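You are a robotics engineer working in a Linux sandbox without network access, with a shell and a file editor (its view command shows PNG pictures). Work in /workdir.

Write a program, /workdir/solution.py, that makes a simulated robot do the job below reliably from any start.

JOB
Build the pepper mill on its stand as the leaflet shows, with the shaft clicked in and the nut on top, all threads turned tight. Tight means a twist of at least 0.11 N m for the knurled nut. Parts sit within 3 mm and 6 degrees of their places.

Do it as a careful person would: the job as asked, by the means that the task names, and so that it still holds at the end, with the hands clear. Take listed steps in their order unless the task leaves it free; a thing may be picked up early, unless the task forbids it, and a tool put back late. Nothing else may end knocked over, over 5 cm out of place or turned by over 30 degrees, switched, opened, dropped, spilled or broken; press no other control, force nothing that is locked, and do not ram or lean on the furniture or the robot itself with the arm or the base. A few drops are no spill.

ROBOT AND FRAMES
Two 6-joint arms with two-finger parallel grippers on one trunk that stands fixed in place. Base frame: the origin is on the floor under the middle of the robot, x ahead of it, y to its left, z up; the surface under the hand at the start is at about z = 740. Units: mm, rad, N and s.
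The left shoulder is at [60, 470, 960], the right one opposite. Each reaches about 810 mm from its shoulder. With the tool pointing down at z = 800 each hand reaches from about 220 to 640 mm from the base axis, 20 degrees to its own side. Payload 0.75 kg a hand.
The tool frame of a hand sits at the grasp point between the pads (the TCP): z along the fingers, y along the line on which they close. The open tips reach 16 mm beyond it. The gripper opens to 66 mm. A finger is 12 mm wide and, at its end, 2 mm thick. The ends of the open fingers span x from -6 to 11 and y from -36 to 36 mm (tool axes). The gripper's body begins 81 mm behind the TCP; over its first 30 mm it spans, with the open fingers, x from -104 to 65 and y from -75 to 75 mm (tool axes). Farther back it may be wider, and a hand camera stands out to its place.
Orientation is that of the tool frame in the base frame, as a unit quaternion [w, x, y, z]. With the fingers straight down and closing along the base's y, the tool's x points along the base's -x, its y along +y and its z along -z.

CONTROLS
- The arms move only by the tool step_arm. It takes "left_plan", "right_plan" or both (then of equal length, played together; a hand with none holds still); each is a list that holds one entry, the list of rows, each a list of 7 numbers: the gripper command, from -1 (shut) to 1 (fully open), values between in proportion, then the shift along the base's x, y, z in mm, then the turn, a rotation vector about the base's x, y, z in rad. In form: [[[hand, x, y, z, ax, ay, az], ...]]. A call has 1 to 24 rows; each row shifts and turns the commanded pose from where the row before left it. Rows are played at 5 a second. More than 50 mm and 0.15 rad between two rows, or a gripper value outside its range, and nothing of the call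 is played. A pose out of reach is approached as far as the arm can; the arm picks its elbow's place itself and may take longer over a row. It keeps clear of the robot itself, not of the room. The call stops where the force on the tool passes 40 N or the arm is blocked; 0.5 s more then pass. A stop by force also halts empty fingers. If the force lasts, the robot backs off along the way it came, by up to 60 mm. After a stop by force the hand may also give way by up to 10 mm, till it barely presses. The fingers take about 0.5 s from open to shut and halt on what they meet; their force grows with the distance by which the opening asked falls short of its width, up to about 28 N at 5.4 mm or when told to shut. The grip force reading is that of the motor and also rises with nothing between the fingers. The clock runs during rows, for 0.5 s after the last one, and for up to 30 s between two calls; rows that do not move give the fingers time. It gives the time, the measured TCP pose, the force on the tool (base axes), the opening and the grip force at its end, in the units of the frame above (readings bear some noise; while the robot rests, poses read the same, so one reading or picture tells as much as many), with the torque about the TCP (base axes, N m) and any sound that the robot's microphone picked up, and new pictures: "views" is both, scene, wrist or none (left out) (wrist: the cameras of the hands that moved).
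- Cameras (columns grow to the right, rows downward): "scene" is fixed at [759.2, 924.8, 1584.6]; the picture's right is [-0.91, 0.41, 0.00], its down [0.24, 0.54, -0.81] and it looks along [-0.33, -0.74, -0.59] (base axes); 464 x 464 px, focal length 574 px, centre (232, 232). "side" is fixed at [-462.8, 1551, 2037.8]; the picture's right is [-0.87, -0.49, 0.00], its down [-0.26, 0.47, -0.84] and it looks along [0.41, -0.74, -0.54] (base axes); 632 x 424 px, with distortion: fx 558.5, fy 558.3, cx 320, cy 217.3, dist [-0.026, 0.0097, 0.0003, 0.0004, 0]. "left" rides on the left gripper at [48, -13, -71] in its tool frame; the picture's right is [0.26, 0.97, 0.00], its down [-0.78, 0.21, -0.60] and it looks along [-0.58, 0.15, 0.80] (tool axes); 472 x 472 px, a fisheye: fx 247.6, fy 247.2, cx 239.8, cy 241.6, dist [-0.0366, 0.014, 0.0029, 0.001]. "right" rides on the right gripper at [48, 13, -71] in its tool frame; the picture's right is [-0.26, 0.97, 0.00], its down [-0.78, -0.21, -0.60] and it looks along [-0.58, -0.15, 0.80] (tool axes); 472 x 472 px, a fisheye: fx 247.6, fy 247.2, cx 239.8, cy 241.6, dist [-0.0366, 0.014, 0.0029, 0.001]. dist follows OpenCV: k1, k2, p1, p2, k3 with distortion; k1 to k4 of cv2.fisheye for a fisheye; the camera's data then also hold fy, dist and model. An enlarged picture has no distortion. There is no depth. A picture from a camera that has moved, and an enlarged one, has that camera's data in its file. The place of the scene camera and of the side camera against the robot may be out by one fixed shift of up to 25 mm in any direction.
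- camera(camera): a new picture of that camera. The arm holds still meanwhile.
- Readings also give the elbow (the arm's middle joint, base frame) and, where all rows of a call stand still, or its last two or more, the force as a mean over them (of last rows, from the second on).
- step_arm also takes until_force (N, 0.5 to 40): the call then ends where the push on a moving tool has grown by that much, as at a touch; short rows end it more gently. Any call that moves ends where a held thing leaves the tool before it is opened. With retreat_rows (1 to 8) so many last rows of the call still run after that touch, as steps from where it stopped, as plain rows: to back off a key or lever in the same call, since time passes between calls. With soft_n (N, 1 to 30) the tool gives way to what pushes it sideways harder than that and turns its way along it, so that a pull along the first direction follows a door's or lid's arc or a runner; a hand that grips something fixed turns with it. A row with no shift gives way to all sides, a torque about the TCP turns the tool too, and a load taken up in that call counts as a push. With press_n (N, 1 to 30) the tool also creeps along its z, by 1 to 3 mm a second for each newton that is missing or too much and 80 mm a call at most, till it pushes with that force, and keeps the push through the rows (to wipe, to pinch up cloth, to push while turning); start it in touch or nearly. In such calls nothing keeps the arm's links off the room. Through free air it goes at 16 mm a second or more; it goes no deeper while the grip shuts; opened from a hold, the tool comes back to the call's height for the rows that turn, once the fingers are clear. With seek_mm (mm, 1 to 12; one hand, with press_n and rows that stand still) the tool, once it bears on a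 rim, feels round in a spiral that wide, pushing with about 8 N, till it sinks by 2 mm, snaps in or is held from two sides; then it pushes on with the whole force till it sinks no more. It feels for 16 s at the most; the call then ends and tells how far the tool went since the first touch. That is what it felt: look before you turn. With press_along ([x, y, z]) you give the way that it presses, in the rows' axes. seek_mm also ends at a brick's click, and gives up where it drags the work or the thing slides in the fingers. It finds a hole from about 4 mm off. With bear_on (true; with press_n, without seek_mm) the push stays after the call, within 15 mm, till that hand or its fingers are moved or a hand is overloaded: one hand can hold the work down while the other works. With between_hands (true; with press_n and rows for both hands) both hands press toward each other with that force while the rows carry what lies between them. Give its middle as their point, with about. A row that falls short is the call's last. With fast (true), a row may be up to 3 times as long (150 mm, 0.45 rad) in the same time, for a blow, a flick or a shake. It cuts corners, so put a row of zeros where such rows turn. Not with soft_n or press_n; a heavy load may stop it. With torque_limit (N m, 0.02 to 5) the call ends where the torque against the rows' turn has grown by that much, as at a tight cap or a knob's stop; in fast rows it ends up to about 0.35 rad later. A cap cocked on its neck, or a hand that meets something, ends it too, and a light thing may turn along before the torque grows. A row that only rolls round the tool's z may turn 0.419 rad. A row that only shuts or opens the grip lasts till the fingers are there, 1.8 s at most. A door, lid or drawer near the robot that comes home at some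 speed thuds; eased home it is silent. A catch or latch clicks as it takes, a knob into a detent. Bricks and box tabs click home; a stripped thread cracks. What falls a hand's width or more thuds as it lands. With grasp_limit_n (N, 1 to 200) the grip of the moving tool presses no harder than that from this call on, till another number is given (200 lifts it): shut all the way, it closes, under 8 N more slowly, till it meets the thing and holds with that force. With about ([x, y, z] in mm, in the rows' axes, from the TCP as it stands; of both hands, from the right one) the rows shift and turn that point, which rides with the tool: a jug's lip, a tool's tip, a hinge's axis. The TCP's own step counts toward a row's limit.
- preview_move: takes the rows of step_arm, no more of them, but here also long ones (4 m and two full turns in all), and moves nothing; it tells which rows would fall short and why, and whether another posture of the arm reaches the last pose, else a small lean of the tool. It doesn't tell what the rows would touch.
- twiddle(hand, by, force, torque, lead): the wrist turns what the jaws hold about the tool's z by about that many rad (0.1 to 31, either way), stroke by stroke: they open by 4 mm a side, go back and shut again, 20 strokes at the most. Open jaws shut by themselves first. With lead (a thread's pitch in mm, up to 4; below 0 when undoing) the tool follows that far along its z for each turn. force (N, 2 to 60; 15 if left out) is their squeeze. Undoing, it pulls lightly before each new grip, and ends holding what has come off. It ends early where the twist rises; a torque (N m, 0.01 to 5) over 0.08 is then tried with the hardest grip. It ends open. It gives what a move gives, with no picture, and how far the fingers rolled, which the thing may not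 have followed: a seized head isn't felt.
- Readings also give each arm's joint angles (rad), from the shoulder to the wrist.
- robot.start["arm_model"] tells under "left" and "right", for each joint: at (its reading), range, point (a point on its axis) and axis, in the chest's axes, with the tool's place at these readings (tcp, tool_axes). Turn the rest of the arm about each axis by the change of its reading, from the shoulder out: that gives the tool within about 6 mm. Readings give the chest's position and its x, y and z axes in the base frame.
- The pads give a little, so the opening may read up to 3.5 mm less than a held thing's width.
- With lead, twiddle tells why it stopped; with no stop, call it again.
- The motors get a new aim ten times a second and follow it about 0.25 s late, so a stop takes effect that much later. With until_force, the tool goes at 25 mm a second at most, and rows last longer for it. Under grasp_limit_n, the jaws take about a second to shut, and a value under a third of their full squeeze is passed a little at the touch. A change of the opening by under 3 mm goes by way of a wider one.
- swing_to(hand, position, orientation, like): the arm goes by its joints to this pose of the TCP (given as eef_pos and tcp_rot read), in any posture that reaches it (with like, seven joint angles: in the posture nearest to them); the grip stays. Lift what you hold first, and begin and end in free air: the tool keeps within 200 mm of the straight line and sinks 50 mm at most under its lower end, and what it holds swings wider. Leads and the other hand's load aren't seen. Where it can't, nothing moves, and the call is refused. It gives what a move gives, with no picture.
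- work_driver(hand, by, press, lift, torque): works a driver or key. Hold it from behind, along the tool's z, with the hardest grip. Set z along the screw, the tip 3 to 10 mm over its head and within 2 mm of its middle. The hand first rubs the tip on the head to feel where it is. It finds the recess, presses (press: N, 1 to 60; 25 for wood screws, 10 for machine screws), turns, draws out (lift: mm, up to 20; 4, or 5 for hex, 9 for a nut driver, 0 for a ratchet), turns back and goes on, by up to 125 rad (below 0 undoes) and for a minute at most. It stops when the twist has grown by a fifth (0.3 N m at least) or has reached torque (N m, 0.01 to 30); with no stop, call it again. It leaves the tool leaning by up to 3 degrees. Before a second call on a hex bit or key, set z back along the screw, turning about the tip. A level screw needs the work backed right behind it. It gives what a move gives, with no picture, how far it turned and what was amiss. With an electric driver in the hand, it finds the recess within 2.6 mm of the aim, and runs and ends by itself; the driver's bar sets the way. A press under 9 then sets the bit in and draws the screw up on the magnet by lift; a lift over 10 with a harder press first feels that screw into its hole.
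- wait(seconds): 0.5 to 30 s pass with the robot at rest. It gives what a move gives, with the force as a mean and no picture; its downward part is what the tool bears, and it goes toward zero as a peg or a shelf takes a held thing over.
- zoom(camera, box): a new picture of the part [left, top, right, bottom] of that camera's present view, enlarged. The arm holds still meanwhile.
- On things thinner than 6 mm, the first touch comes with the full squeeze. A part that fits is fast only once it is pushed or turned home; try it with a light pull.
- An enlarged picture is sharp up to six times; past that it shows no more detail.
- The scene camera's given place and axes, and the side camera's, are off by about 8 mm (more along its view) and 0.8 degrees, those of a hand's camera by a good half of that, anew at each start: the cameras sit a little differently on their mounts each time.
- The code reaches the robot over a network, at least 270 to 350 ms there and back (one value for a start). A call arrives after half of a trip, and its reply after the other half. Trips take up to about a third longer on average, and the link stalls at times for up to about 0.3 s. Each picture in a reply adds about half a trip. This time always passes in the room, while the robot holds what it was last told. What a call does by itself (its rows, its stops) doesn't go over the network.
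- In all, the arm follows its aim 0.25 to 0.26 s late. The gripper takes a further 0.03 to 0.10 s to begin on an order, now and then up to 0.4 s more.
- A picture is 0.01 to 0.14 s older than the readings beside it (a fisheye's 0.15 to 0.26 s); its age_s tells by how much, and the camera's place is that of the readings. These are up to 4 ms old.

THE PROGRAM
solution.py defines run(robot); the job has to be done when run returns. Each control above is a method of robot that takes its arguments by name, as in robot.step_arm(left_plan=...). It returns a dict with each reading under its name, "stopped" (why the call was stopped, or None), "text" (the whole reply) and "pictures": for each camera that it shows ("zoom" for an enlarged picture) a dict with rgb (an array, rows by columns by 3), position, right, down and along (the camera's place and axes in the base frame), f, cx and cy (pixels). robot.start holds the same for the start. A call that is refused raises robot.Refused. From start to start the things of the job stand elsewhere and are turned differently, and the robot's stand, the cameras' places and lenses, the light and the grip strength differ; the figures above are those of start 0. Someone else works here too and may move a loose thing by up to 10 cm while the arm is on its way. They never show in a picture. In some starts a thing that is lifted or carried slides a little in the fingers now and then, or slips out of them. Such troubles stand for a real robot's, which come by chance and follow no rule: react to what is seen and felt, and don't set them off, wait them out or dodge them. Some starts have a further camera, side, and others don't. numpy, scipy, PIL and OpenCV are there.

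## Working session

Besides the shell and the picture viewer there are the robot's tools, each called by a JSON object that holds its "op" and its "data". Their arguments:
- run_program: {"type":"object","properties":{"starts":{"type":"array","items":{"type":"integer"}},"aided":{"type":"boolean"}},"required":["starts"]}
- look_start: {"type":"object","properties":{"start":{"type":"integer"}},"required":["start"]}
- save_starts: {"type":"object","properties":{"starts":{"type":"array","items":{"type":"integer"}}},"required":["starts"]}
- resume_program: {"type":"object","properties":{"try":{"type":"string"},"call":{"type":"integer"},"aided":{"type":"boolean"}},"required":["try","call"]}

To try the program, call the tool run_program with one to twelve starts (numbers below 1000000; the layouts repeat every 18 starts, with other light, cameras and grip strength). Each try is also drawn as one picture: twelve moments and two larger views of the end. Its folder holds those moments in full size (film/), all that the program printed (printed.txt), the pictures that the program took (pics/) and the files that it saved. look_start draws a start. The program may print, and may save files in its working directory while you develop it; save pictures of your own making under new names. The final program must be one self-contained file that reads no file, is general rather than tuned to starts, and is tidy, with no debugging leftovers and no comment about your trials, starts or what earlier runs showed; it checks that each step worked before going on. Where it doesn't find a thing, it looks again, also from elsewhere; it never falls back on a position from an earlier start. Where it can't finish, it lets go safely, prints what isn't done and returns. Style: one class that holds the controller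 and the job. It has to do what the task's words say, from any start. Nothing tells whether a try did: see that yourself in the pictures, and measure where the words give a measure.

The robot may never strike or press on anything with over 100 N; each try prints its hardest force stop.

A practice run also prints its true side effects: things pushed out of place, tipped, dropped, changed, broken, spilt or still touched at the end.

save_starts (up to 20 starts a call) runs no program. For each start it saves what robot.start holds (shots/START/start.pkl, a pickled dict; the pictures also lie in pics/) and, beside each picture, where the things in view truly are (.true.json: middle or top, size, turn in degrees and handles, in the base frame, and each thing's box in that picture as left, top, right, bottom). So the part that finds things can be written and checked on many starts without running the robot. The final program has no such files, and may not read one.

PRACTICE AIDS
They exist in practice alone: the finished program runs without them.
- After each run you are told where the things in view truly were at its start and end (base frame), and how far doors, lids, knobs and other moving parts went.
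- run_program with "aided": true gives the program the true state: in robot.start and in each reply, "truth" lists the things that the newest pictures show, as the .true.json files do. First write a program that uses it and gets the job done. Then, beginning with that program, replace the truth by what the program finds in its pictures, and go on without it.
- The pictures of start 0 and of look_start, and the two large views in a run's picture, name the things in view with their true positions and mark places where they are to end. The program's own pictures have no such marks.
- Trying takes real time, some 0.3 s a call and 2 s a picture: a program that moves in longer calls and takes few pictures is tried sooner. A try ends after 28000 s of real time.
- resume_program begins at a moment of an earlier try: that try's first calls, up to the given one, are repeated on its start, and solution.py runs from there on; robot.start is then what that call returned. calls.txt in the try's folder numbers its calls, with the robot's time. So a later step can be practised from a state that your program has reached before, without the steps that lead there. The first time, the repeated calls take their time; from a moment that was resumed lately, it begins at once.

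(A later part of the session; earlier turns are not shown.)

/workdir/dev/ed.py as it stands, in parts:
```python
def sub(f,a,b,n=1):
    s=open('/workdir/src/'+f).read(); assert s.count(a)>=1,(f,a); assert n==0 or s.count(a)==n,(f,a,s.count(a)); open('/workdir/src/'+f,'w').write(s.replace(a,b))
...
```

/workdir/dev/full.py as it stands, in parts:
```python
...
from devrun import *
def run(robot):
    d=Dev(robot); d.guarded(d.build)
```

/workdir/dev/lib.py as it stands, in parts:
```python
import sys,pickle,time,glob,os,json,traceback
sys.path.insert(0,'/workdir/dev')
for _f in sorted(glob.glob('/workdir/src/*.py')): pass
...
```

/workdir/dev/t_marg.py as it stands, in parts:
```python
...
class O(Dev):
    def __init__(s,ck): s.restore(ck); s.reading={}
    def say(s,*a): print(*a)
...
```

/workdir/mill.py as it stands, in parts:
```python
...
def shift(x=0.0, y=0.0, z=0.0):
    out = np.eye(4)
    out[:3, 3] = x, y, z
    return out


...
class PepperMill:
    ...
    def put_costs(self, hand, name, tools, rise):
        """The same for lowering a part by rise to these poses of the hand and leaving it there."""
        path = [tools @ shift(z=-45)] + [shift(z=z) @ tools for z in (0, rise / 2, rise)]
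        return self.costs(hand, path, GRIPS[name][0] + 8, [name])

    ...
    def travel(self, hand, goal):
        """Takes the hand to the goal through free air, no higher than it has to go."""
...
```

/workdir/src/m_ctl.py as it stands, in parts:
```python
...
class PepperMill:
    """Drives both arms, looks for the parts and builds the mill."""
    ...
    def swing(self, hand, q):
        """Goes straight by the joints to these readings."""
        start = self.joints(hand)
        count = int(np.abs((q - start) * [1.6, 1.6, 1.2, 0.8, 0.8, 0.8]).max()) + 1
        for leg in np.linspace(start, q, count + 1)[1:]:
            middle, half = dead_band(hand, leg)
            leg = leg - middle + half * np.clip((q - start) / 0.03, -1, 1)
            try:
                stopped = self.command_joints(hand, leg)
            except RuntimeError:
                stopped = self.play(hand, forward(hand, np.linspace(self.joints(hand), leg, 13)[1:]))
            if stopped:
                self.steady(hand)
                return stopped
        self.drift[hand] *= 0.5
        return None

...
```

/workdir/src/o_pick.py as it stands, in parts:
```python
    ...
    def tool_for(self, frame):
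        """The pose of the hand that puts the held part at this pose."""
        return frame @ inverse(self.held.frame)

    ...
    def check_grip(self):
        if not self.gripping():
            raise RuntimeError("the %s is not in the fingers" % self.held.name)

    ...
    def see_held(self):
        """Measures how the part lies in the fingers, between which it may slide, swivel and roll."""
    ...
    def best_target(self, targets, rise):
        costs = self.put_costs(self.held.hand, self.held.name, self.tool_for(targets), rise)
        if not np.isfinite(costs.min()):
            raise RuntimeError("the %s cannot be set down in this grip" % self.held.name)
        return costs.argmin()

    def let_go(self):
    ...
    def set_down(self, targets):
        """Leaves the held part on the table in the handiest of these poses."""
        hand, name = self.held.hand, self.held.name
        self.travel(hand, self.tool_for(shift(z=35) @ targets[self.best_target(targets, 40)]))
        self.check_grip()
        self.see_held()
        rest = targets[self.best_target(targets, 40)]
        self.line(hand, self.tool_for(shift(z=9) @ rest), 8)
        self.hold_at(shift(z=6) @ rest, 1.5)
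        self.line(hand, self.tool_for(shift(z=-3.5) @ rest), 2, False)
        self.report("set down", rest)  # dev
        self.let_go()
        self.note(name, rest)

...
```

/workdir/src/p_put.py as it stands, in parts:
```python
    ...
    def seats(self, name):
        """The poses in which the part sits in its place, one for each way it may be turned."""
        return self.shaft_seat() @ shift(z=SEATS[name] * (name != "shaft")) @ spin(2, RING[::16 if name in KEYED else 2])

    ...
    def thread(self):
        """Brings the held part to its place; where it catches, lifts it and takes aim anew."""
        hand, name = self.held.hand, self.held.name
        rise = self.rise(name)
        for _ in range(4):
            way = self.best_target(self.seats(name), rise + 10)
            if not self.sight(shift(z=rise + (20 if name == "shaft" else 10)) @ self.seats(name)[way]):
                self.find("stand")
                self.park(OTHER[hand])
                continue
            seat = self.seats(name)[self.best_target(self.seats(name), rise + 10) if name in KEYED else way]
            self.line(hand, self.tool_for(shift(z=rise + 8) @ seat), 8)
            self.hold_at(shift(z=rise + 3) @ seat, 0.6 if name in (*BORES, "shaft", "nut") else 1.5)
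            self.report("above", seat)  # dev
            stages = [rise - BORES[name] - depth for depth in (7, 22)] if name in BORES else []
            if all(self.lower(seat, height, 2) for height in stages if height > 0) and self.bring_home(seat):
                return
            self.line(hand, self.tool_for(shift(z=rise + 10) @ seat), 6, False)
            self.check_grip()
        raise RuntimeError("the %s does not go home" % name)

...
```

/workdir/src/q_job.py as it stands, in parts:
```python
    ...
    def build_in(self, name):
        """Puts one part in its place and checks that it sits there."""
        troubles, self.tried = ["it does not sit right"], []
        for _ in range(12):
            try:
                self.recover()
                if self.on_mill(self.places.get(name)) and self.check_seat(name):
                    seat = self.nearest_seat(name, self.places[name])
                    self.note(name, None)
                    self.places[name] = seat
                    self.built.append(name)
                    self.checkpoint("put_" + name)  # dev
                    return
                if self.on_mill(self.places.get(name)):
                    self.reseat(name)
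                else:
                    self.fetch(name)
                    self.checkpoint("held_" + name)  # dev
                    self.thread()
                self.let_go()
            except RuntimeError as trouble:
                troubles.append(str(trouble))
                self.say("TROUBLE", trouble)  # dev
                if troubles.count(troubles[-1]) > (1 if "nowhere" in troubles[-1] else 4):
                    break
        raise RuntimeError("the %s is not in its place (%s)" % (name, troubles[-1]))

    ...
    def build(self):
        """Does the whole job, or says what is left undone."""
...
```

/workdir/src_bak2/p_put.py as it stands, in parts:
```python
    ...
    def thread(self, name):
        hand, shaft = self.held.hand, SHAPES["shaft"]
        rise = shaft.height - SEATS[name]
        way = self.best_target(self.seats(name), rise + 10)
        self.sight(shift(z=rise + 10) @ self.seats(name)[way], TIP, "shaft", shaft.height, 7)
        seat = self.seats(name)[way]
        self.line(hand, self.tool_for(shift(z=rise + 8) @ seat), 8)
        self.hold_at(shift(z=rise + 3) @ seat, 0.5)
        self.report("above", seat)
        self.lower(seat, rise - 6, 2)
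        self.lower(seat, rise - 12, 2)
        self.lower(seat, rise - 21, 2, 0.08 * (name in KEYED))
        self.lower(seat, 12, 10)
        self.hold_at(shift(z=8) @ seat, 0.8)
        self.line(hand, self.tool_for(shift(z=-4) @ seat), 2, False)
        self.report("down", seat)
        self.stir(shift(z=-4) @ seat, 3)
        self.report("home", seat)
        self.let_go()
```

```bash
cd /workdir; cat dev/ed.py; cat dev/mk; cat > /tmp/e9.py <<'E'
import sys; sys.path.insert(0,'/workdir/dev')
from ed import *
sub('o_pick','''        costs = self.put_costs(self.held.hand, self.held.name, self.tool_for(targets), rise)
        if not np.isfinite(costs.min()):
            raise RuntimeError("the %s cannot be set down in this grip" % self.held.name)
        return costs.argmin()
''','''        """Which of these poses of the held part is the handiest; the fingertips may touch down just before it."""
        for lift in (0, 3.5):
            costs = self.put_costs(self.held.hand, self.held.name, self.tool_for(shift(z=lift) @ targets), rise)
            if np.isfinite(costs.min()):
                return costs.argmin()
        raise RuntimeError("the %s cannot be set down in this grip" % self.held.name)
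''')
sub('o_pick','''        self.travel(hand, self.tool_for(shift(z=35) @ targets[self.best_target(targets, 40)]))
        self.check_grip()
        self.see_held()
        rest = targets[self.best_target(targets, 40)]
''','''        rest = targets[self.best_target(targets, 40)]
        self.travel(hand, self.tool_for(shift(z=35) @ rest))
        self.check_grip()
        self.see_held()
''')
sub('p_put','''            seat = self.seats(name)[self.best_target(self.seats(name), rise + 10) if name in KEYED else way]
''','''            seat = self.seats(name)[way]
''')
E
python3 /tmp/e9.py; cat src/e_find.py
```

```text
def sub(f,a,b,n=1):
    s=open('/workdir/src/'+f).read(); assert s.count(a)>=1,(f,a); assert n==0 or s.count(a)==n,(f,a,s.count(a)); open('/workdir/src/'+f,'w').write(s.replace(a,b))
def cut(f,a,b,new):
    s=open('/workdir/src/'+f).read(); i=s.index(a); j=s.index(b,i) if b else len(s); open('/workdir/src/'+f,'w').write(s[:i]+new+s[j:])
#!/bin/bash
cat /workdir/src/*.py > /workdir/mill.py
# ------------------------------------------------------------------ finding the parts


def middle_of(shape, frame):
    return apply(frame, [0, 0, min(shape.height / 2, 25)])


def lowest(shape, frame):
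    """The height of the part's lowest point; of a long part, that of its heavy end."""
    r, z = shape.outline[shape.outline[:, 1] < 60].T
    return (frame[2, 3] + z * frame[2, 2] - r * np.hypot(*frame[2, :2])).min()


def resting_poses(name):
    """Lists of the ways in which a part may rest, its middle over the origin: the likely ones first."""
    shape = SHAPES[name]

    def ways(tilts, bearings, floors, yaws=(0,)):
        frames = []
        for tilt, bearing, floor, yaw in itertools.product(tilts, RING[::64 // bearings], floors, yaws):
            frame = spin(2, bearing) @ spin(1, np.radians(tilt)) @ spin(2, np.radians(yaw))
            frames.append(shift(*-middle_of(shape, frame)[:2], TABLE + floor - lowest(shape, frame)) @ frame)
        return frames

    if name == "stand":
        return [ways([0], 1, [0], range(0, 180, 4))]
    standing = ways([0], 1, [0, BOARD], (0, 30, 60) if name == "shaft" else (0,))
    if name == "shaft":
        return [standing, ways([93, 100, 108], 64, [0]) + ways([95], 64, [BOARD]) + ways([25, 50], 32, [0])]
    if name == "spring":
        return [standing, [frame for frame in ways([90], 32, [0, BOARD]) if frame[1, 2] > -0.01]]
    slopes = np.degrees(np.arcsin(np.minimum(BOARD / shape.radius * np.array([0.6, 0.9]), 0.7)))
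    return [standing + ways(slopes, 8, [0]) + ways([180], 1, [0, BOARD]),
            ways([90] + RIM_TILTS.get(name, []), 16, [0, BOARD]) + ways(180 - slopes, 8, [0])]


def at_rest(shape, frame, rise):
    """The misfit of a part against the table or the board under it, both raised by so much."""
    low = lowest(shape, frame) - TABLE - rise
    return (low - BOARD * (low > BOARD / 2)) / 2.5


def level_at(height):
    """The prior for a thing that lies flat at this height."""
    return lambda frame: np.r_[(frame[2, 3] - height) / 1.5, frame[:2, 2] / 0.002]


def near(expected, distance, angle):
    """The prior for a thing within so many mm and rad of the expected pose."""
    return lambda frame: gap(expected, frame) / np.r_[np.ones(3) * distance, np.ones(3) * angle]


def best_views(views, spot, count):
    """The views that show this spot most sharply."""
    around = spot + revolved(25, 0, RING[::16])
    views = [view for view in views if in_sight(view, around).sum() >= 3]
    return sorted(views, key=lambda view: pixel_size(view, spot))[:count]


def locate(name, spot, views, frames, within, coarse=1.4):
    """The best fit of a part near the spot, starting from these poses. Gives its match and its frame."""
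    shape, rise = SHAPES[name], (STAND - BOARD) * (spot[2] > TABLE + STAND)
    shifts, small = ball(within, 0, coarse), [shrunk(view, spot, coarse) for view in views]
    patches = spot + shifts[:, None] + revolved(np.array([[0.3], [0.7]]) * shape.radius, 0, RING[::8]).reshape(-1, 3)
    tint = np.mean([colour_miss(name, tones(view, project(view, patches))) < 7 for view in small], axis=(0, 2))
    guesses = []
    for frame in frames:
        frame = shift(spot[0], spot[1], rise) @ frame
        scores = sweep(shape, frame, small, shifts) + 0.2 * tint
        guesses.append((scores.max(), shift(*shifts[scores.argmax()]) @ frame))
    fits = [fit(shape, frame, views, lambda f: at_rest(shape, f, rise), (1.8, 1.4, 1.0, 0.7, 0.5))[0]
            for _, frame in sorted(guesses, key=lambda guess: -guess[0])[:5 if name == "shaft" else 3]]
    return max(((match(name, frame, views, False), frame) for frame in fits), key=lambda result: result[0])


def evidence(shape, frame, views):
    """How much of the shape's edges the views show, each allowed a small error of its aim."""
    total = 0.0
    for view in views:
        view = shrunk(view, frame[:3, 3], 0.25)
        steps = np.arange(-2, 3) * max(pixel_size(view, frame[:3, 3]), 0.25)
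        nearby = np.array([(x, y, 0) for x in steps for y in steps]) @ view["frame"][:3, :3].T
        total += sweep(shape, frame, [view], nearby, 100).max()
    return total / len(views)


def best_turn(shape, frame, views, prior):
    """Finds how a part with a square hole or rod is turned about its axis."""
    frames = [frame @ spin(2, yaw) for yaw in np.radians(np.arange(-45, 45, 7.5))]
    frames.sort(key=lambda frame: -evidence(shape, frame, views))
    frames = [fit(shape, frame, views, prior, (0.7, 0.5, 0.4, 0.3, 0.3))[0] for frame in frames[:3]]
    return max(frames, key=lambda frame: evidence(shape, frame, views))


def ball(across, up, step):
    """Shifts on a grid, so far across and so far up and down."""
    steps = np.arange(-int(across / step), int(across / step) + 1) * step
    return np.array([(x, y, z) for x in steps for y in steps for z in np.linspace(-up, up, int(up / step * 1.3) + 1)
                     if np.hypot(x, y) <= across])


def search(shape, frames, views, shifts, size, prior, count):
    """Sweeps each pose over the views at so many mm a pixel and fits the best: (evidence, pose), best first."""
    small = [shrunk(view, middle_of(shape, frames[0]), size) for view in views]
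    finer = [shrunk(view, middle_of(shape, frames[0]), size / 2) for view in views]
    guesses = []
    for frame in frames:
        scores = sweep(shape, frame, small, shifts, 150)
        guesses.append((scores.max(), shift(*shifts[scores.argmax()]) @ frame))
    fits = [fit(shape, frame, finer, prior, np.array([2, 1.5, 1.1, 0.8, 0.6, 0.5]) * size)[0]
            for _, frame in sorted(guesses, key=lambda guess: -guess[0])[:count]]
    return sorted(((evidence(shape, frame, views), frame) for frame in fits), key=lambda result: -result[0])


def refit(shape, frames, views, prior, across, up, slack=0.0004):
    """The best fit near these poses, of which the first is the expected one: its evidence and its pose."""
    size = float(np.clip(shape.radius / 40, 0.25, 0.5))
    small = [shrunk(view, apply(frames[0], shape.outline[:, 1].max() * UP), size) for view in views]
    shifts, starts = ball(across, up, 1.6 * size), []
    for frame in frames:
        scores = sweep(shape, frame, small, shifts, 100)
        for _ in range(4):
            best = scores.argmax()
            starts.append((scores[best], shift(*shifts[best]) @ frame))
            scores[np.linalg.norm((shifts - shifts[best]) * [1, 1, 0.5], axis=1) < 1.5] = -1
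    starts = frames[:1] + [frame for _, frame in sorted(starts, key=lambda start: -start[0])[:4]]
    fits = [fit(shape, frame, views, prior, np.array([3, 2.4, 1.8, 1.3, 1, 0.8, 0.7]) * size, slack)[0] for frame in starts]
    results = [(evidence(shape, frame, views), frame) for frame in fits]
    return max(results, key=lambda result: result[0] - 0.003 * (prior(result[1]) ** 2).sum())


def tipped(shape, frame, angles):
    """The pose, and the same tipped to all sides about the part's middle."""
    middle = shift(z=min(shape.height / 2, 25))
    return [frame] + [frame @ middle @ pose(turn=revolved(np.radians(angle), 0, bearing)) @ inverse(middle)
                      for angle in angles for bearing in RING[::8]]


def stripes_of(view, point):
    """The view's fine light and dark stripes, from -1 to 1."""
    def draw(rgb):
        size, tone = pixel_size(view, point), np.log(rgb.mean(-1, dtype=np.float32) + 30)
        band = cv2.GaussianBlur(tone, (0, 0), 0.25 / size) - cv2.GaussianBlur(tone, (0, 0), 1.2 / size)
        return band / np.sqrt(cv2.GaussianBlur(band * band, (0, 0), 0.8 / size) + 0.01)

    return redrawn(view, ("stripes",), draw)["rgb"]


def coil_match(frame, view, shifts):
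    """How clearly the view shows the turns of the spring at each of these shifts of its pose."""
    eye, middle = apply(inverse(frame), view["frame"][:3, 3]), middle_of(SHAPES["spring"], frame)
    z, aside = (grid.ravel() for grid in np.meshgrid(np.arange(1, 20, 0.7), np.linspace(-1.25, 1.25, 11)))
    points = apply(frame, revolved(5.2, z, np.arctan2(eye[1], eye[0]) + aside))
    wave = (np.exp(1j * (2 * np.pi * z / COIL_PITCH - aside)) * np.cos(0.6 * aside)).astype(np.complex64)
    seen, stripes = in_sight(view, points), stripes_of(view, middle)
    cells = np.rint(project(view, points[seen])).astype(int) @ [1, stripes.shape[1]]
    moves = np.rint(project(view, middle + shifts) - project(view, middle)).astype(int) @ [1, stripes.shape[1]]
    return np.abs(wave[seen] @ stripes.take(cells[:, None] + moves, mode="clip")) / np.abs(wave).sum()


def lying_coil(frames, views, shifts):
    """Of these poses and shifts of the lying spring, the one whose turns all views show best: (match, pose)."""
    scores = np.array([np.prod([coil_match(frame, view, shifts + COIL_RISE * UP) for view in views], axis=0)
                       for frame in frames])
    best, moved = np.unravel_index(scores.argmax(), scores.shape)
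    return scores.max() ** (1 / len(views)), shift(*shifts[moved]) @ frames[best]


def measure(name, guess, views, rise, within=14.0):
    """The pose of a resting part from close views; it lies within so many mm of the guess."""
    shape, spot = SHAPES[name], middle_of(SHAPES[name], guess)
    size = float(np.clip(shape.radius / 16, 0.6, 0.9))
    frames = [guess] + [shift(*spot[:2], rise) @ frame for frame in sum(resting_poses(name), [])]
    groups = [[frame for frame in frames if round(lean_of(frame) / 90) == attitude] for attitude in range(3)]

    def prior(frame):
        return at_rest(shape, frame, rise)

    if name == "spring":
        _, frame = lying_coil(groups[1], views, ball(within, 4, 1.2))
        score, frame = lying_coil(tipped(shape, frame, (3, 6)), views, ball(2, 2, 0.4))
        if score > 0.22:
            return frame
        groups = groups[:1]
    score, frame = search(shape, [frame for frame in frames[1:] if lean_of(frame) < 1], views, ball(within, 4, 1.4 * size),
                          size, lambda f: np.r_[prior(f), f[:2, 2] / 0.01], 4)[0]
    results = [(score, frame)]
    for group in filter(None, groups):
        _, frame = search(shape, group, views, ball(within, 4, 1.4 * size), size, prior, 6)[0]
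        score, frame = search(shape, tipped(shape, frame, (6, 12)), views, ball(4, 4, size), 0.8 * size, prior, 3)[0]
        results.append((score * (1 if lean_of(frame) < 60 else 0.7 if name == "window" else 0.85), frame))
    frame = max(results, key=lambda result: result[0])[1]
    square_lean = 90 * round(lean_of(frame) / 90)
    squarely = abs(lean_of(frame) - square_lean) < (20 if name == "spring" else 2 if name == "shaft" else 5)

    def final_prior(f):
        return np.r_[prior(f), squarely * (f[2:3, 2] if square_lean == 90 else f[:2, 2]) / 0.004]

    frame, _ = fit(shape, frame, views, final_prior, (0.8, 0.6, 0.5, 0.4, 0.3, 0.3))
    return best_turn(shape, frame, views, final_prior) if name in KEYED else frame


def pose_on_mill(name, shape, seat, views):
    """The pose of a part on the mill and its evidence; seated, unless the views speak clearly against that."""
    score, frame = refit(shape, [seat], views, near(seat, (4, 4, 2), 0.02), 5, 2, 0.002)
    frames = tipped(shape, seat @ shift(z=3), (8,)) + [seat @ shift(z=z) for z in (6, 13)]
    others = [refit(shape, frames, views, near(seat, 8, 0.03 if name == "spring" else 0.15), 5, 3, 0.002)]
    if max(score, others[0][0]) < 0.7 * GOOD_SCORES[name][1]:
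        frames = tipped(shape, seat @ shift(z=8), (8, 16, 24))
        others += search(shape, frames, views, ball(14, 8, 1.2), 0.8, near(seat, 15, 0.4), 5)[:1]
    return max([(score, frame)] + others, key=lambda result: result[0] * (1.12 if result[1] is frame else 1))


def tones(view, pixels):
    """Brightness, redness and blueness of pixels, against those of the table."""
    tone = np.log(sample(view["rgb"], pixels) + 8.0) - view["wood"]
    return np.stack([tone[..., 1], tone[..., 0] - tone[..., 1], tone[..., 2] - tone[..., 1]], -1)


def all_tones(view):
    return tones(view, np.dstack(np.indices(view["rgb"].shape[:2])[::-1]))


def greyness(view):
    """How surely each pixel shows grey metal and not wood."""
    tone = all_tones(view)
    return np.clip((tone[..., 2] - tone[..., 1] - 0.08) / 0.2, 0, 1) * np.clip(2 * tone[..., 0] + 1.8, 0, 1)


def colour_of(shape, frame, views):
    """The part's usual tones in the views."""
    r, z = shape.skin[:, :2].T if len(shape.skin) else (np.array([20.0, 35.0, 50.0]), np.full(3, shape.height))
    points = apply(frame, revolved(r[:, None], z[:, None], RING[::4]).reshape(-1, 3))
    found = [np.zeros((0, 3))]
    for view in views:
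        seen = in_sight(view, points) & ~hidden_by(shape, frame, points, view["frame"][:3, 3])
        if seen.any():
            found.append(tones(view, project(view, points[seen])[None])[0])
    return np.median(np.vstack(found), axis=0) if len(found) > 1 else np.full(3, 9.0)


def table_tone(view, tint=None):
    """The logarithm of the table's colour in this view; the tint is that of the camera's other views."""
    spots = np.dstack(np.meshgrid(np.arange(300, 700, 6), np.arange(-700, 700, 6), TABLE)).reshape(-1, 3)
    pixels = project(view, spots[in_sight(view, spots)])
    if len(pixels) < 200:
        pixels = np.argwhere(free_pixels(view))[::20, ::-1]
    tone = np.log(sample(view["rgb"], pixels[None, :30000])[0] + 8.0)
    chroma = tone - tone[:, 1:2]
    tint = np.median(chroma, axis=0) if tint is None else tint
    woody = np.argsort(np.abs(chroma - tint).sum(1))[:len(tone) // 4 + 1]
    return tint + np.median(tone[woody, 1])


def colour_miss(name, tone):
    *usual, doubt = COLOURS[name]
    spread = np.array([0.2, 0.03, 0.035]) + np.abs(usual) * [0, 0.15, 0.15]
    return (((tone - usual) / (spread * doubt)) ** 2).sum(-1)


def wood_round(shape, frame, views):
    """The share of wood, or of the stand's top, round a part: a print or a cloth shows little of it."""
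    circles = revolved(shape.radius + np.array([[5], [12]]), lowest(shape, frame), RING).reshape(-1, 3)
    circles[:, :2] += middle_of(shape, frame)[:2]
    shares = []
    for view in views:
        seen = in_sight(view, circles) & ~hidden_by(shape, frame, circles, view["frame"][:3, 3])
        if seen.sum() > 8:
            tone = tones(view, project(view, circles[seen])[None])[0]
            wood = (tone[:, 2] - tone[:, 1] < 0.14) & (np.abs(tone[:, 1:]).max(1) < 0.25)
            shares.append((wood | (colour_miss("stand", tone) < 4)).mean())
    return np.mean(shares) if shares else 1.0


def likeness(name, shape, frame, views, close=True):
    """How much the views show this part in this pose: nearly 1 where it is, under a half where it is not."""
    if not close:
        edges = np.mean([sweep(shape, frame, [view], ball(1.2, 0, 0.8)).max() for view in views[:1] + views])
    elif name != "spring":
        edges = evidence(shape, frame, views)
    elif lean_of(frame) > 45:
        edges = 0.6 * lying_coil([frame], views, ball(1, 1, 0.5))[0]
    else:
        turns = max(coil_match(frame, view, ball(1, 1, 0.5)).max() for view in views)
        edges = min(evidence(shape, frame, views), 2 * turns - 0.12)
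    miss = colour_miss(name, colour_of(shape, frame, views))
    return min(edges / GOOD_SCORES[name][close], 1.1) - 0.3 * np.log(1 + miss / 4)


def match(name, frame, views, close):
    """The same for a loose part, which must also lie on wood or on the stand."""
    lack = (0.65 if name in ("stand", "window") else 0.8) - wood_round(SHAPES[name], frame, views)
    return likeness(name, SHAPES[name], frame, views, close) - 1.2 * max(lack, 0)


# ------------------------------------------------------------------ the map of the table

CELL = 2.0
CELLS = np.dstack(np.meshgrid(np.arange(170, 800, CELL), np.arange(-800, 800, CELL), TABLE + 5,
                              indexing="ij"))


def cell_of(points):
    cell = np.rint((np.asarray(points)[..., :2] - CELLS[0, 0, :2]) / CELL).astype(int)
    return np.clip(cell[..., 0], 0, CELLS.shape[0] - 1), np.clip(cell[..., 1], 0, CELLS.shape[1] - 1)


def disc(radius):
    size = 2 * int(round(radius / CELL)) + 1
    return cv2.getStructuringElement(cv2.MORPH_ELLIPSE, (size, size))


def on_map(view, image):
    """An image of the view's size laid on the table; NaN where the view shows none of it."""
    pixels = project(view, CELLS)
    laid = sample(image.astype(np.float32), pixels)
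    laid[~(in_picture(view, pixels) & (sample(free_pixels(view), pixels) > 0))] = np.nan
    return laid


def table_tones(views):
    """The tones of each cell of the table, as most of the views show them."""
    layers, tone = [on_map(view, all_tones(view)).astype(np.float16) for view in views], []
    for row in range(len(CELLS)):
        ranked = np.sort([layer[row].astype(np.float32) for layer in layers], axis=0)
        middle = np.maximum(np.isfinite(ranked).sum(0, keepdims=True) - 1, 0) // 2
        tone.append(np.take_along_axis(ranked, middle, 0)[0])
    return np.nan_to_num(tone, nan=3.0)


def box(frame, half_x, half_y, radius, height):
    """An obstacle: an upright prism on a rectangle that is rounded out by the radius."""
    corners = apply(frame, list(itertools.product(*[(-size, size) for size in (half_x + radius, half_y + radius)],
                                                  (0, height))))
    return SimpleNamespace(back=inverse(frame), half=(half_x, half_y), radius=radius, height=height,
                           low=corners.min(0), high=corners.max(0))


def distance_to(obstacle, points):
    local = apply(obstacle.back, points)
    x, y = (np.abs(local[..., k]) - obstacle.half[k] for k in range(2))
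    beside = np.hypot(np.maximum(x, 0), np.maximum(y, 0)) + np.minimum(np.maximum(x, y), 0) - obstacle.radius
    return np.maximum(beside, np.abs(local[..., 2] - obstacle.height / 2) - obstacle.height / 2)


def find_boards(tone, views):
    """The frames of the two boards, which are paler and yellower than the table."""
    pale = 4 * (-tone[..., 1] - tone[..., 2]) + tone[..., 0]
    woody = (np.abs(tone[..., 1:]).max(-1) < 0.25) & (tone[..., 0] > -0.4)
    pale = np.where(woody, np.clip(pale, -0.3, 1.0), 0).astype(np.float32)
    x, y = np.indices((201, 201)) * CELL - 100 * CELL
    scores, yaws, boards = np.zeros(pale.shape), np.zeros(pale.shape), []
    for yaw in np.radians(np.arange(0, 180, 2)):
        out = np.maximum(np.abs(x * np.cos(yaw) + y * np.sin(yaw)) - 150,
                         np.abs(y * np.cos(yaw) - x * np.sin(yaw)) - 90)
        kernel = np.where(np.abs(out) < 14, -np.sign(out), 0).astype(np.float32)
        score = cv2.filter2D(pale, -1, kernel, borderType=cv2.BORDER_CONSTANT)
        scores, yaws = np.maximum(scores, score), np.where(score > scores, yaw, yaws)
    for _ in range(2):
        cell = np.unravel_index(scores.argmax(), scores.shape)
        scores[np.linalg.norm(CELLS - CELLS[cell], axis=-1) < 200] = 0
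        frame = shift(*CELLS[cell][:2], TABLE) @ spin(2, yaws[cell])
        boards.append(fit(BOARD_EDGES, frame, views, level_at(TABLE), (6, 5, 4, 3, 2, 1.5, 1))[0])
    return boards


def board_obstacles(boards, views):
    """Boxes for the boards and for the fittings of the one that shows the block."""
    nearby = np.array([(x, y, 0) for x in range(-4, 5) for y in range(-4, 5)])

    def shows_block(top):
        block = top @ shift(*BOARD_FITTINGS[0][:2])
        return sweep(BLOCK_EDGES, block, best_views(views, block[:3, 3], 2), nearby).max()

    top = max((board @ shift(z=BOARD) @ spin(2, turn) for board in boards for turn in (0, np.pi)), key=shows_block)
    return ([box(board, 150, 90, 2, BOARD) for board in boards]
            + [box(top @ shift(x, y), half, half, 2, height) for x, y, half, height in BOARD_FITTINGS])


def table_map(views):
    """The table's cells, the boards, and the middles and heights of the large things on it."""
    tone = table_tones(views)
    wood = (np.abs(tone[..., 1:]).max(-1) < 0.14) & (tone[..., 0] > -0.7)
    broad = cv2.morphologyEx(wood.astype(np.uint8), cv2.MORPH_OPEN, disc(24))
    table = cv2.fillConvexPoly(np.zeros_like(broad), cv2.convexHull(cv2.findNonZero(broad)), 1)
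    boards = board_obstacles(find_boards(tone, views), views)
    other = (~wood | (tone[..., 0] > 0.33)) & (cv2.erode(table, disc(6), borderValue=1) > 0)
    other = (other & (np.minimum(*(distance_to(board, CELLS) for board in boards[:2])) > 1)).astype(np.uint8)
    large = cv2.morphologyEx(cv2.morphologyEx(other, cv2.MORPH_CLOSE, disc(6)), cv2.MORPH_OPEN, disc(14))
    count, labels, facts, _ = cv2.connectedComponentsWithStats(large)
    heights, middles = np.zeros(table.shape, np.float32), []
    for n in range(1, count):
        blob = labels == n
        if facts[n, cv2.CC_STAT_AREA] * CELL ** 2 > 6000:
            rise = 2.5 * CELL * ndimage.distance_transform_edt(blob) * blob[-12:].any()
            heights[blob] = np.minimum(45 + rise, 275)[blob]
            middles.append(CELLS[blob].mean(0))
    return SimpleNamespace(table=table > 0, boards=boards, heights=heights, middles=middles)


def ground_levels(ground, stand):
    """The height that the hand must stay above at each cell, apart from the parts and the boards."""
    heights = ground.heights * (distance_to(box(stand @ shift(z=-50), 70, 55, 25, 100), CELLS) > 0)
    table = cv2.dilate(ground.table.astype(np.uint8), disc(20))
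    return np.where(table | (CELLS[..., 0] > 330), TABLE + cv2.dilate(heights, disc(14)), TABLE - 60)


def likely_spots(views, ground):
    """Places on the table that edges run round or that are grey, the clearest first."""
    clearness = np.zeros(CELLS.shape[:2], np.float32)
    for view in views:
        by_x, by_y = (slope / np.float32(100) for slope in slopes_of(view))
        xx, xy, yy = [(a * b).sum(-1) * free_pixels(view) for a, b in ((by_x, by_x), (by_x, by_y), (by_y, by_y))]
        size = (view["frame"][2, 3] - TABLE - 20) / view["f"]
        y, x = np.indices((2 * int(32 / size) + 1,) * 2, np.float32) - int(32 / size)
        radius, angle = np.hypot(x, y) * size, 2 * np.arctan2(y, x)

        def mean_over(field, inner, outer, wave=1.0):
            ring = (radius >= inner) & (radius < outer)
            return cv2.filter2D(field, -1, wave * ring / ring.sum(), borderType=cv2.BORDER_CONSTANT)

        power, grey = 0.25 + xx + yy, greyness(view) * free_pixels(view)
        responses = [mean_over(grey, 0, 7) - 1.5 * mean_over(grey, 14, 22),
                     mean_over(grey, 0, 20) - 1.5 * mean_over(grey, 29, 32)]
        for inner, outer, gain in ((3, 9, 0.7), (7, 20, 1.0), (15, 30, 1.4)):
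            responses.append(gain * (mean_over((xx - yy) / power, inner, outer, np.cos(angle))
                                     + mean_over(2 * xy / power, inner, outer, np.sin(angle))))
        clearness = np.fmax(clearness, on_map(view, np.max(responses, axis=0)))
    clearness *= cv2.erode((ground.table & (ground.heights < 50)).astype(np.uint8), disc(4))
    peaks = (clearness == cv2.dilate(clearness, disc(18))) & (clearness > 0.2)
    return CELLS[peaks][np.argsort(-clearness[peaks])][:45] + [0, 0, 10]


def sightings(name, spots, views, frames):
    """Matches of a part at those of the spots that show enough of its colour."""
    found = []
    patch = np.dstack(np.meshgrid(np.arange(-24, 25, 1.5), np.arange(-24, 25, 1.5), 0))
    for spot in spots:
        sharp = best_views(views, spot, 3)
        if sharp:
            area = (colour_miss(name, tones(sharp[0], project(sharp[0], spot + patch))) < 7).sum() * 1.5 ** 2
            if area > min(0.5 * SHAPES[name].radius ** 2, 120):
                score, frame = locate(name, spot, sharp, frames, 30 if name == "shaft" else 22)
                found.append(SimpleNamespace(name=name, frame=frame, score=score))
    return [sighting for sighting in found if sighting.score > 0.2]


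def covers(name, frame, spot, margin):
    """Whether the spot lies on this part, seen from above."""
    shape = SHAPES[name]
    reach = 52 if name == "stand" else shape.radius
    return np.linalg.norm((middle_of(shape, frame) - spot)[:2]) < reach + margin


def clash(first, second):
    """Whether two sightings are of one and the same thing."""
    return any(covers(a.name, a.frame, middle_of(SHAPES[b.name], b.frame), 4)
               for a, b in ((first, second), (second, first)))


def share_out(found):
    """One sighting for each part, no two of the same thing, so that they match best in all."""
    things, best = [], {}
    for sighting in sorted(found, key=lambda sighting: -sighting.score):
        k = next((k for k, thing in enumerate(things) if clash(thing, sighting)), len(things))
        things += [sighting] * (k == len(things))
        best.setdefault((list(SHAPES).index(sighting.name), k), sighting)
    scores = np.zeros((len(SHAPES), len(things)))
    for cell, sighting in best.items():
        scores[cell] = sighting.score ** 2
    cells = zip(*linear_sum_assignment(scores, maximize=True))
    return {best[cell].name: best[cell] for cell in cells if cell in best}


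def identify(names, spots, views, found):
    """Adds sightings of these parts to those found; unlikely poses are tried for those that match badly."""
    found = list(found)
    for stage, name in itertools.product((0, 1), names):
        enough = 1.5 if name == "spring" or (name, stage) == ("nut", 0) else (0.85, 0.72)[stage]
        sure = [s for s in share_out(found).values() if s.score > enough]
        if name not in [s.name for s in sure] and stage < len(resting_poses(name)):
            vacant = [spot for spot in spots if not any(covers(s.name, s.frame, spot, 3) for s in sure)]
            found += sightings(name, vacant, views, resting_poses(name)[stage])
    return found

Traceback (most recent call last):
  File "/tmp/e9.py", line 3, in <module>
    sub('o_pick','''        costs = self.put_costs(self.held.hand, self.held.name, self.tool_for(targets), rise)
    ~~~^^^^^^^^^^^^^^^^^^^^^^^^^^^^^^^^^^^^^^^^^^^^^^^^^^^^^^^^^^^^^^^^^^^^^^^^^^^^^^^^^^^^^^^^^^^^^^^^^^^^^^^^^
  File "/workdir/dev/ed.py", line 2, in sub
    s=open('/workdir/src/'+f).read(); assert s.count(a)>=1,(f,a); assert n==0 or s.count(a)==n,(f,a,s.count(a)); open('/workdir/src/'+f,'w').write(s.replace(a,b))
      ~~~~^^^^^^^^^^^^^^^^^^^
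FileNotFoundError: [Errno 2] No such file or directory: '/workdir/src/o_pick'
```

```bash
cd /workdir; sed -i "s/sub('o_pick'/sub('o_pick.py'/; s/sub('p_put'/sub('p_put.py'/" /tmp/e9.py; python3 /tmp/e9.py
cat > dev/build.py <<'E'
import glob,re,ast,builtins,sys,collections
src=''.join(open(f).read() for f in sorted(glob.glob('/workdir/src/*.py')))
lines=[]
for l in src.split('\n'):
    if l.endswith('# dev'): continue
    lines.append(l)
src='\n'.join(lines).replace('except RuntimeError as trouble:\n                if not attempts_left','except RuntimeError:\n                if not attempts_left')
src=src.rstrip('\n')+'\n\n\ndef run(robot):\n    PepperMill(robot).build()\n'
src=re.sub(r'\n{4,}','\n\n\n',src)
tree=ast.parse(src)
open('/workdir/final.py','w').write(src)
long=[(i+1,len(l)) for i,l in enumerate(src.split('\n')) if len(l)>120]
print(len(src.split('\n')),'lines; long:',long)
names=collections.Counter(n.id for n in ast.walk(tree) if isinstance(n,ast.Name) and isinstance(n.ctx,ast.Load))
attrs=collections.Counter(n.attr for n in ast.walk(tree) if isinstance(n,ast.Attribute) and isinstance(n.ctx,ast.Load))
glob_=set()
for n in tree.body:
    if isinstance(n,(ast.FunctionDef,ast.ClassDef)): glob_.add(n.name)
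    elif isinstance(n,(ast.Import,ast.ImportFrom)): glob_|={(a.asname or a.name) for a in n.names}
    elif isinstance(n,ast.Assign): glob_|={m.id for t in n.targets for m in ast.walk(t) if isinstance(m,ast.Name)}
print('unused globals',[g for g in glob_ if not names[g] and g!='run'])
cls=[n for n in tree.body if isinstance(n,ast.ClassDef)]
meths={m.name for c in cls for m in c.body if isinstance(m,ast.FunctionDef)}
print('classes',len(cls),'unused methods',[m for m in meths if not attrs[m] and m!='__init__'])
stored={n.attr for n in ast.walk(tree) if isinstance(n,ast.Attribute) and isinstance(n.ctx,ast.Store)}
print('unknown self attrs',{n.attr for n in ast.walk(tree) if isinstance(n,ast.Attribute) and isinstance(n.value,ast.Name) and n.value.id=='self' and n.attr not in meths|stored},'unread',[a for a in stored if not attrs[a]])
for f in [n for n in tree.body if isinstance(n,ast.FunctionDef)]+[m for c in cls for m in c.body if isinstance(m,ast.FunctionDef)]:
    st={n.id for n in ast.walk(f) if isinstance(n,ast.Name) and isinstance(n.ctx,ast.Store)}|{a.arg for n in ast.walk(f) if isinstance(n,ast.arguments) for a in n.args+n.kwonlyargs+[x for x in (n.vararg,n.kwarg) if x]}|{n.name for n in ast.walk(f) if isinstance(n,(ast.FunctionDef,ast.ExceptHandler)) and n is not f and n.name}
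    ld={n.id for n in ast.walk(f) if isinstance(n,ast.Name) and isinstance(n.ctx,ast.Load)}
    un=st-ld-{'_','self'}; ud=ld-st-glob_-set(dir(builtins))
    if un or ud: print(f.name,'unused',un,'undefined',ud)
E
python3 dev/build.py
```

```text
2319 lines; long: [(377, 121), (814, 124), (872, 123), (1583, 121), (1596, 127), (1611, 126), (1613, 121), (1695, 121), (1745, 121), (1884, 124), (1951, 121), (1981, 121), (2112, 121), (2116, 124), (2153, 121), (2312, 126)]
unused globals ['aligned', 'yaw_of', 'on_plane']
classes 1 unused methods []
unknown self attrs set() unread []
register unused {'q'} undefined set()
```

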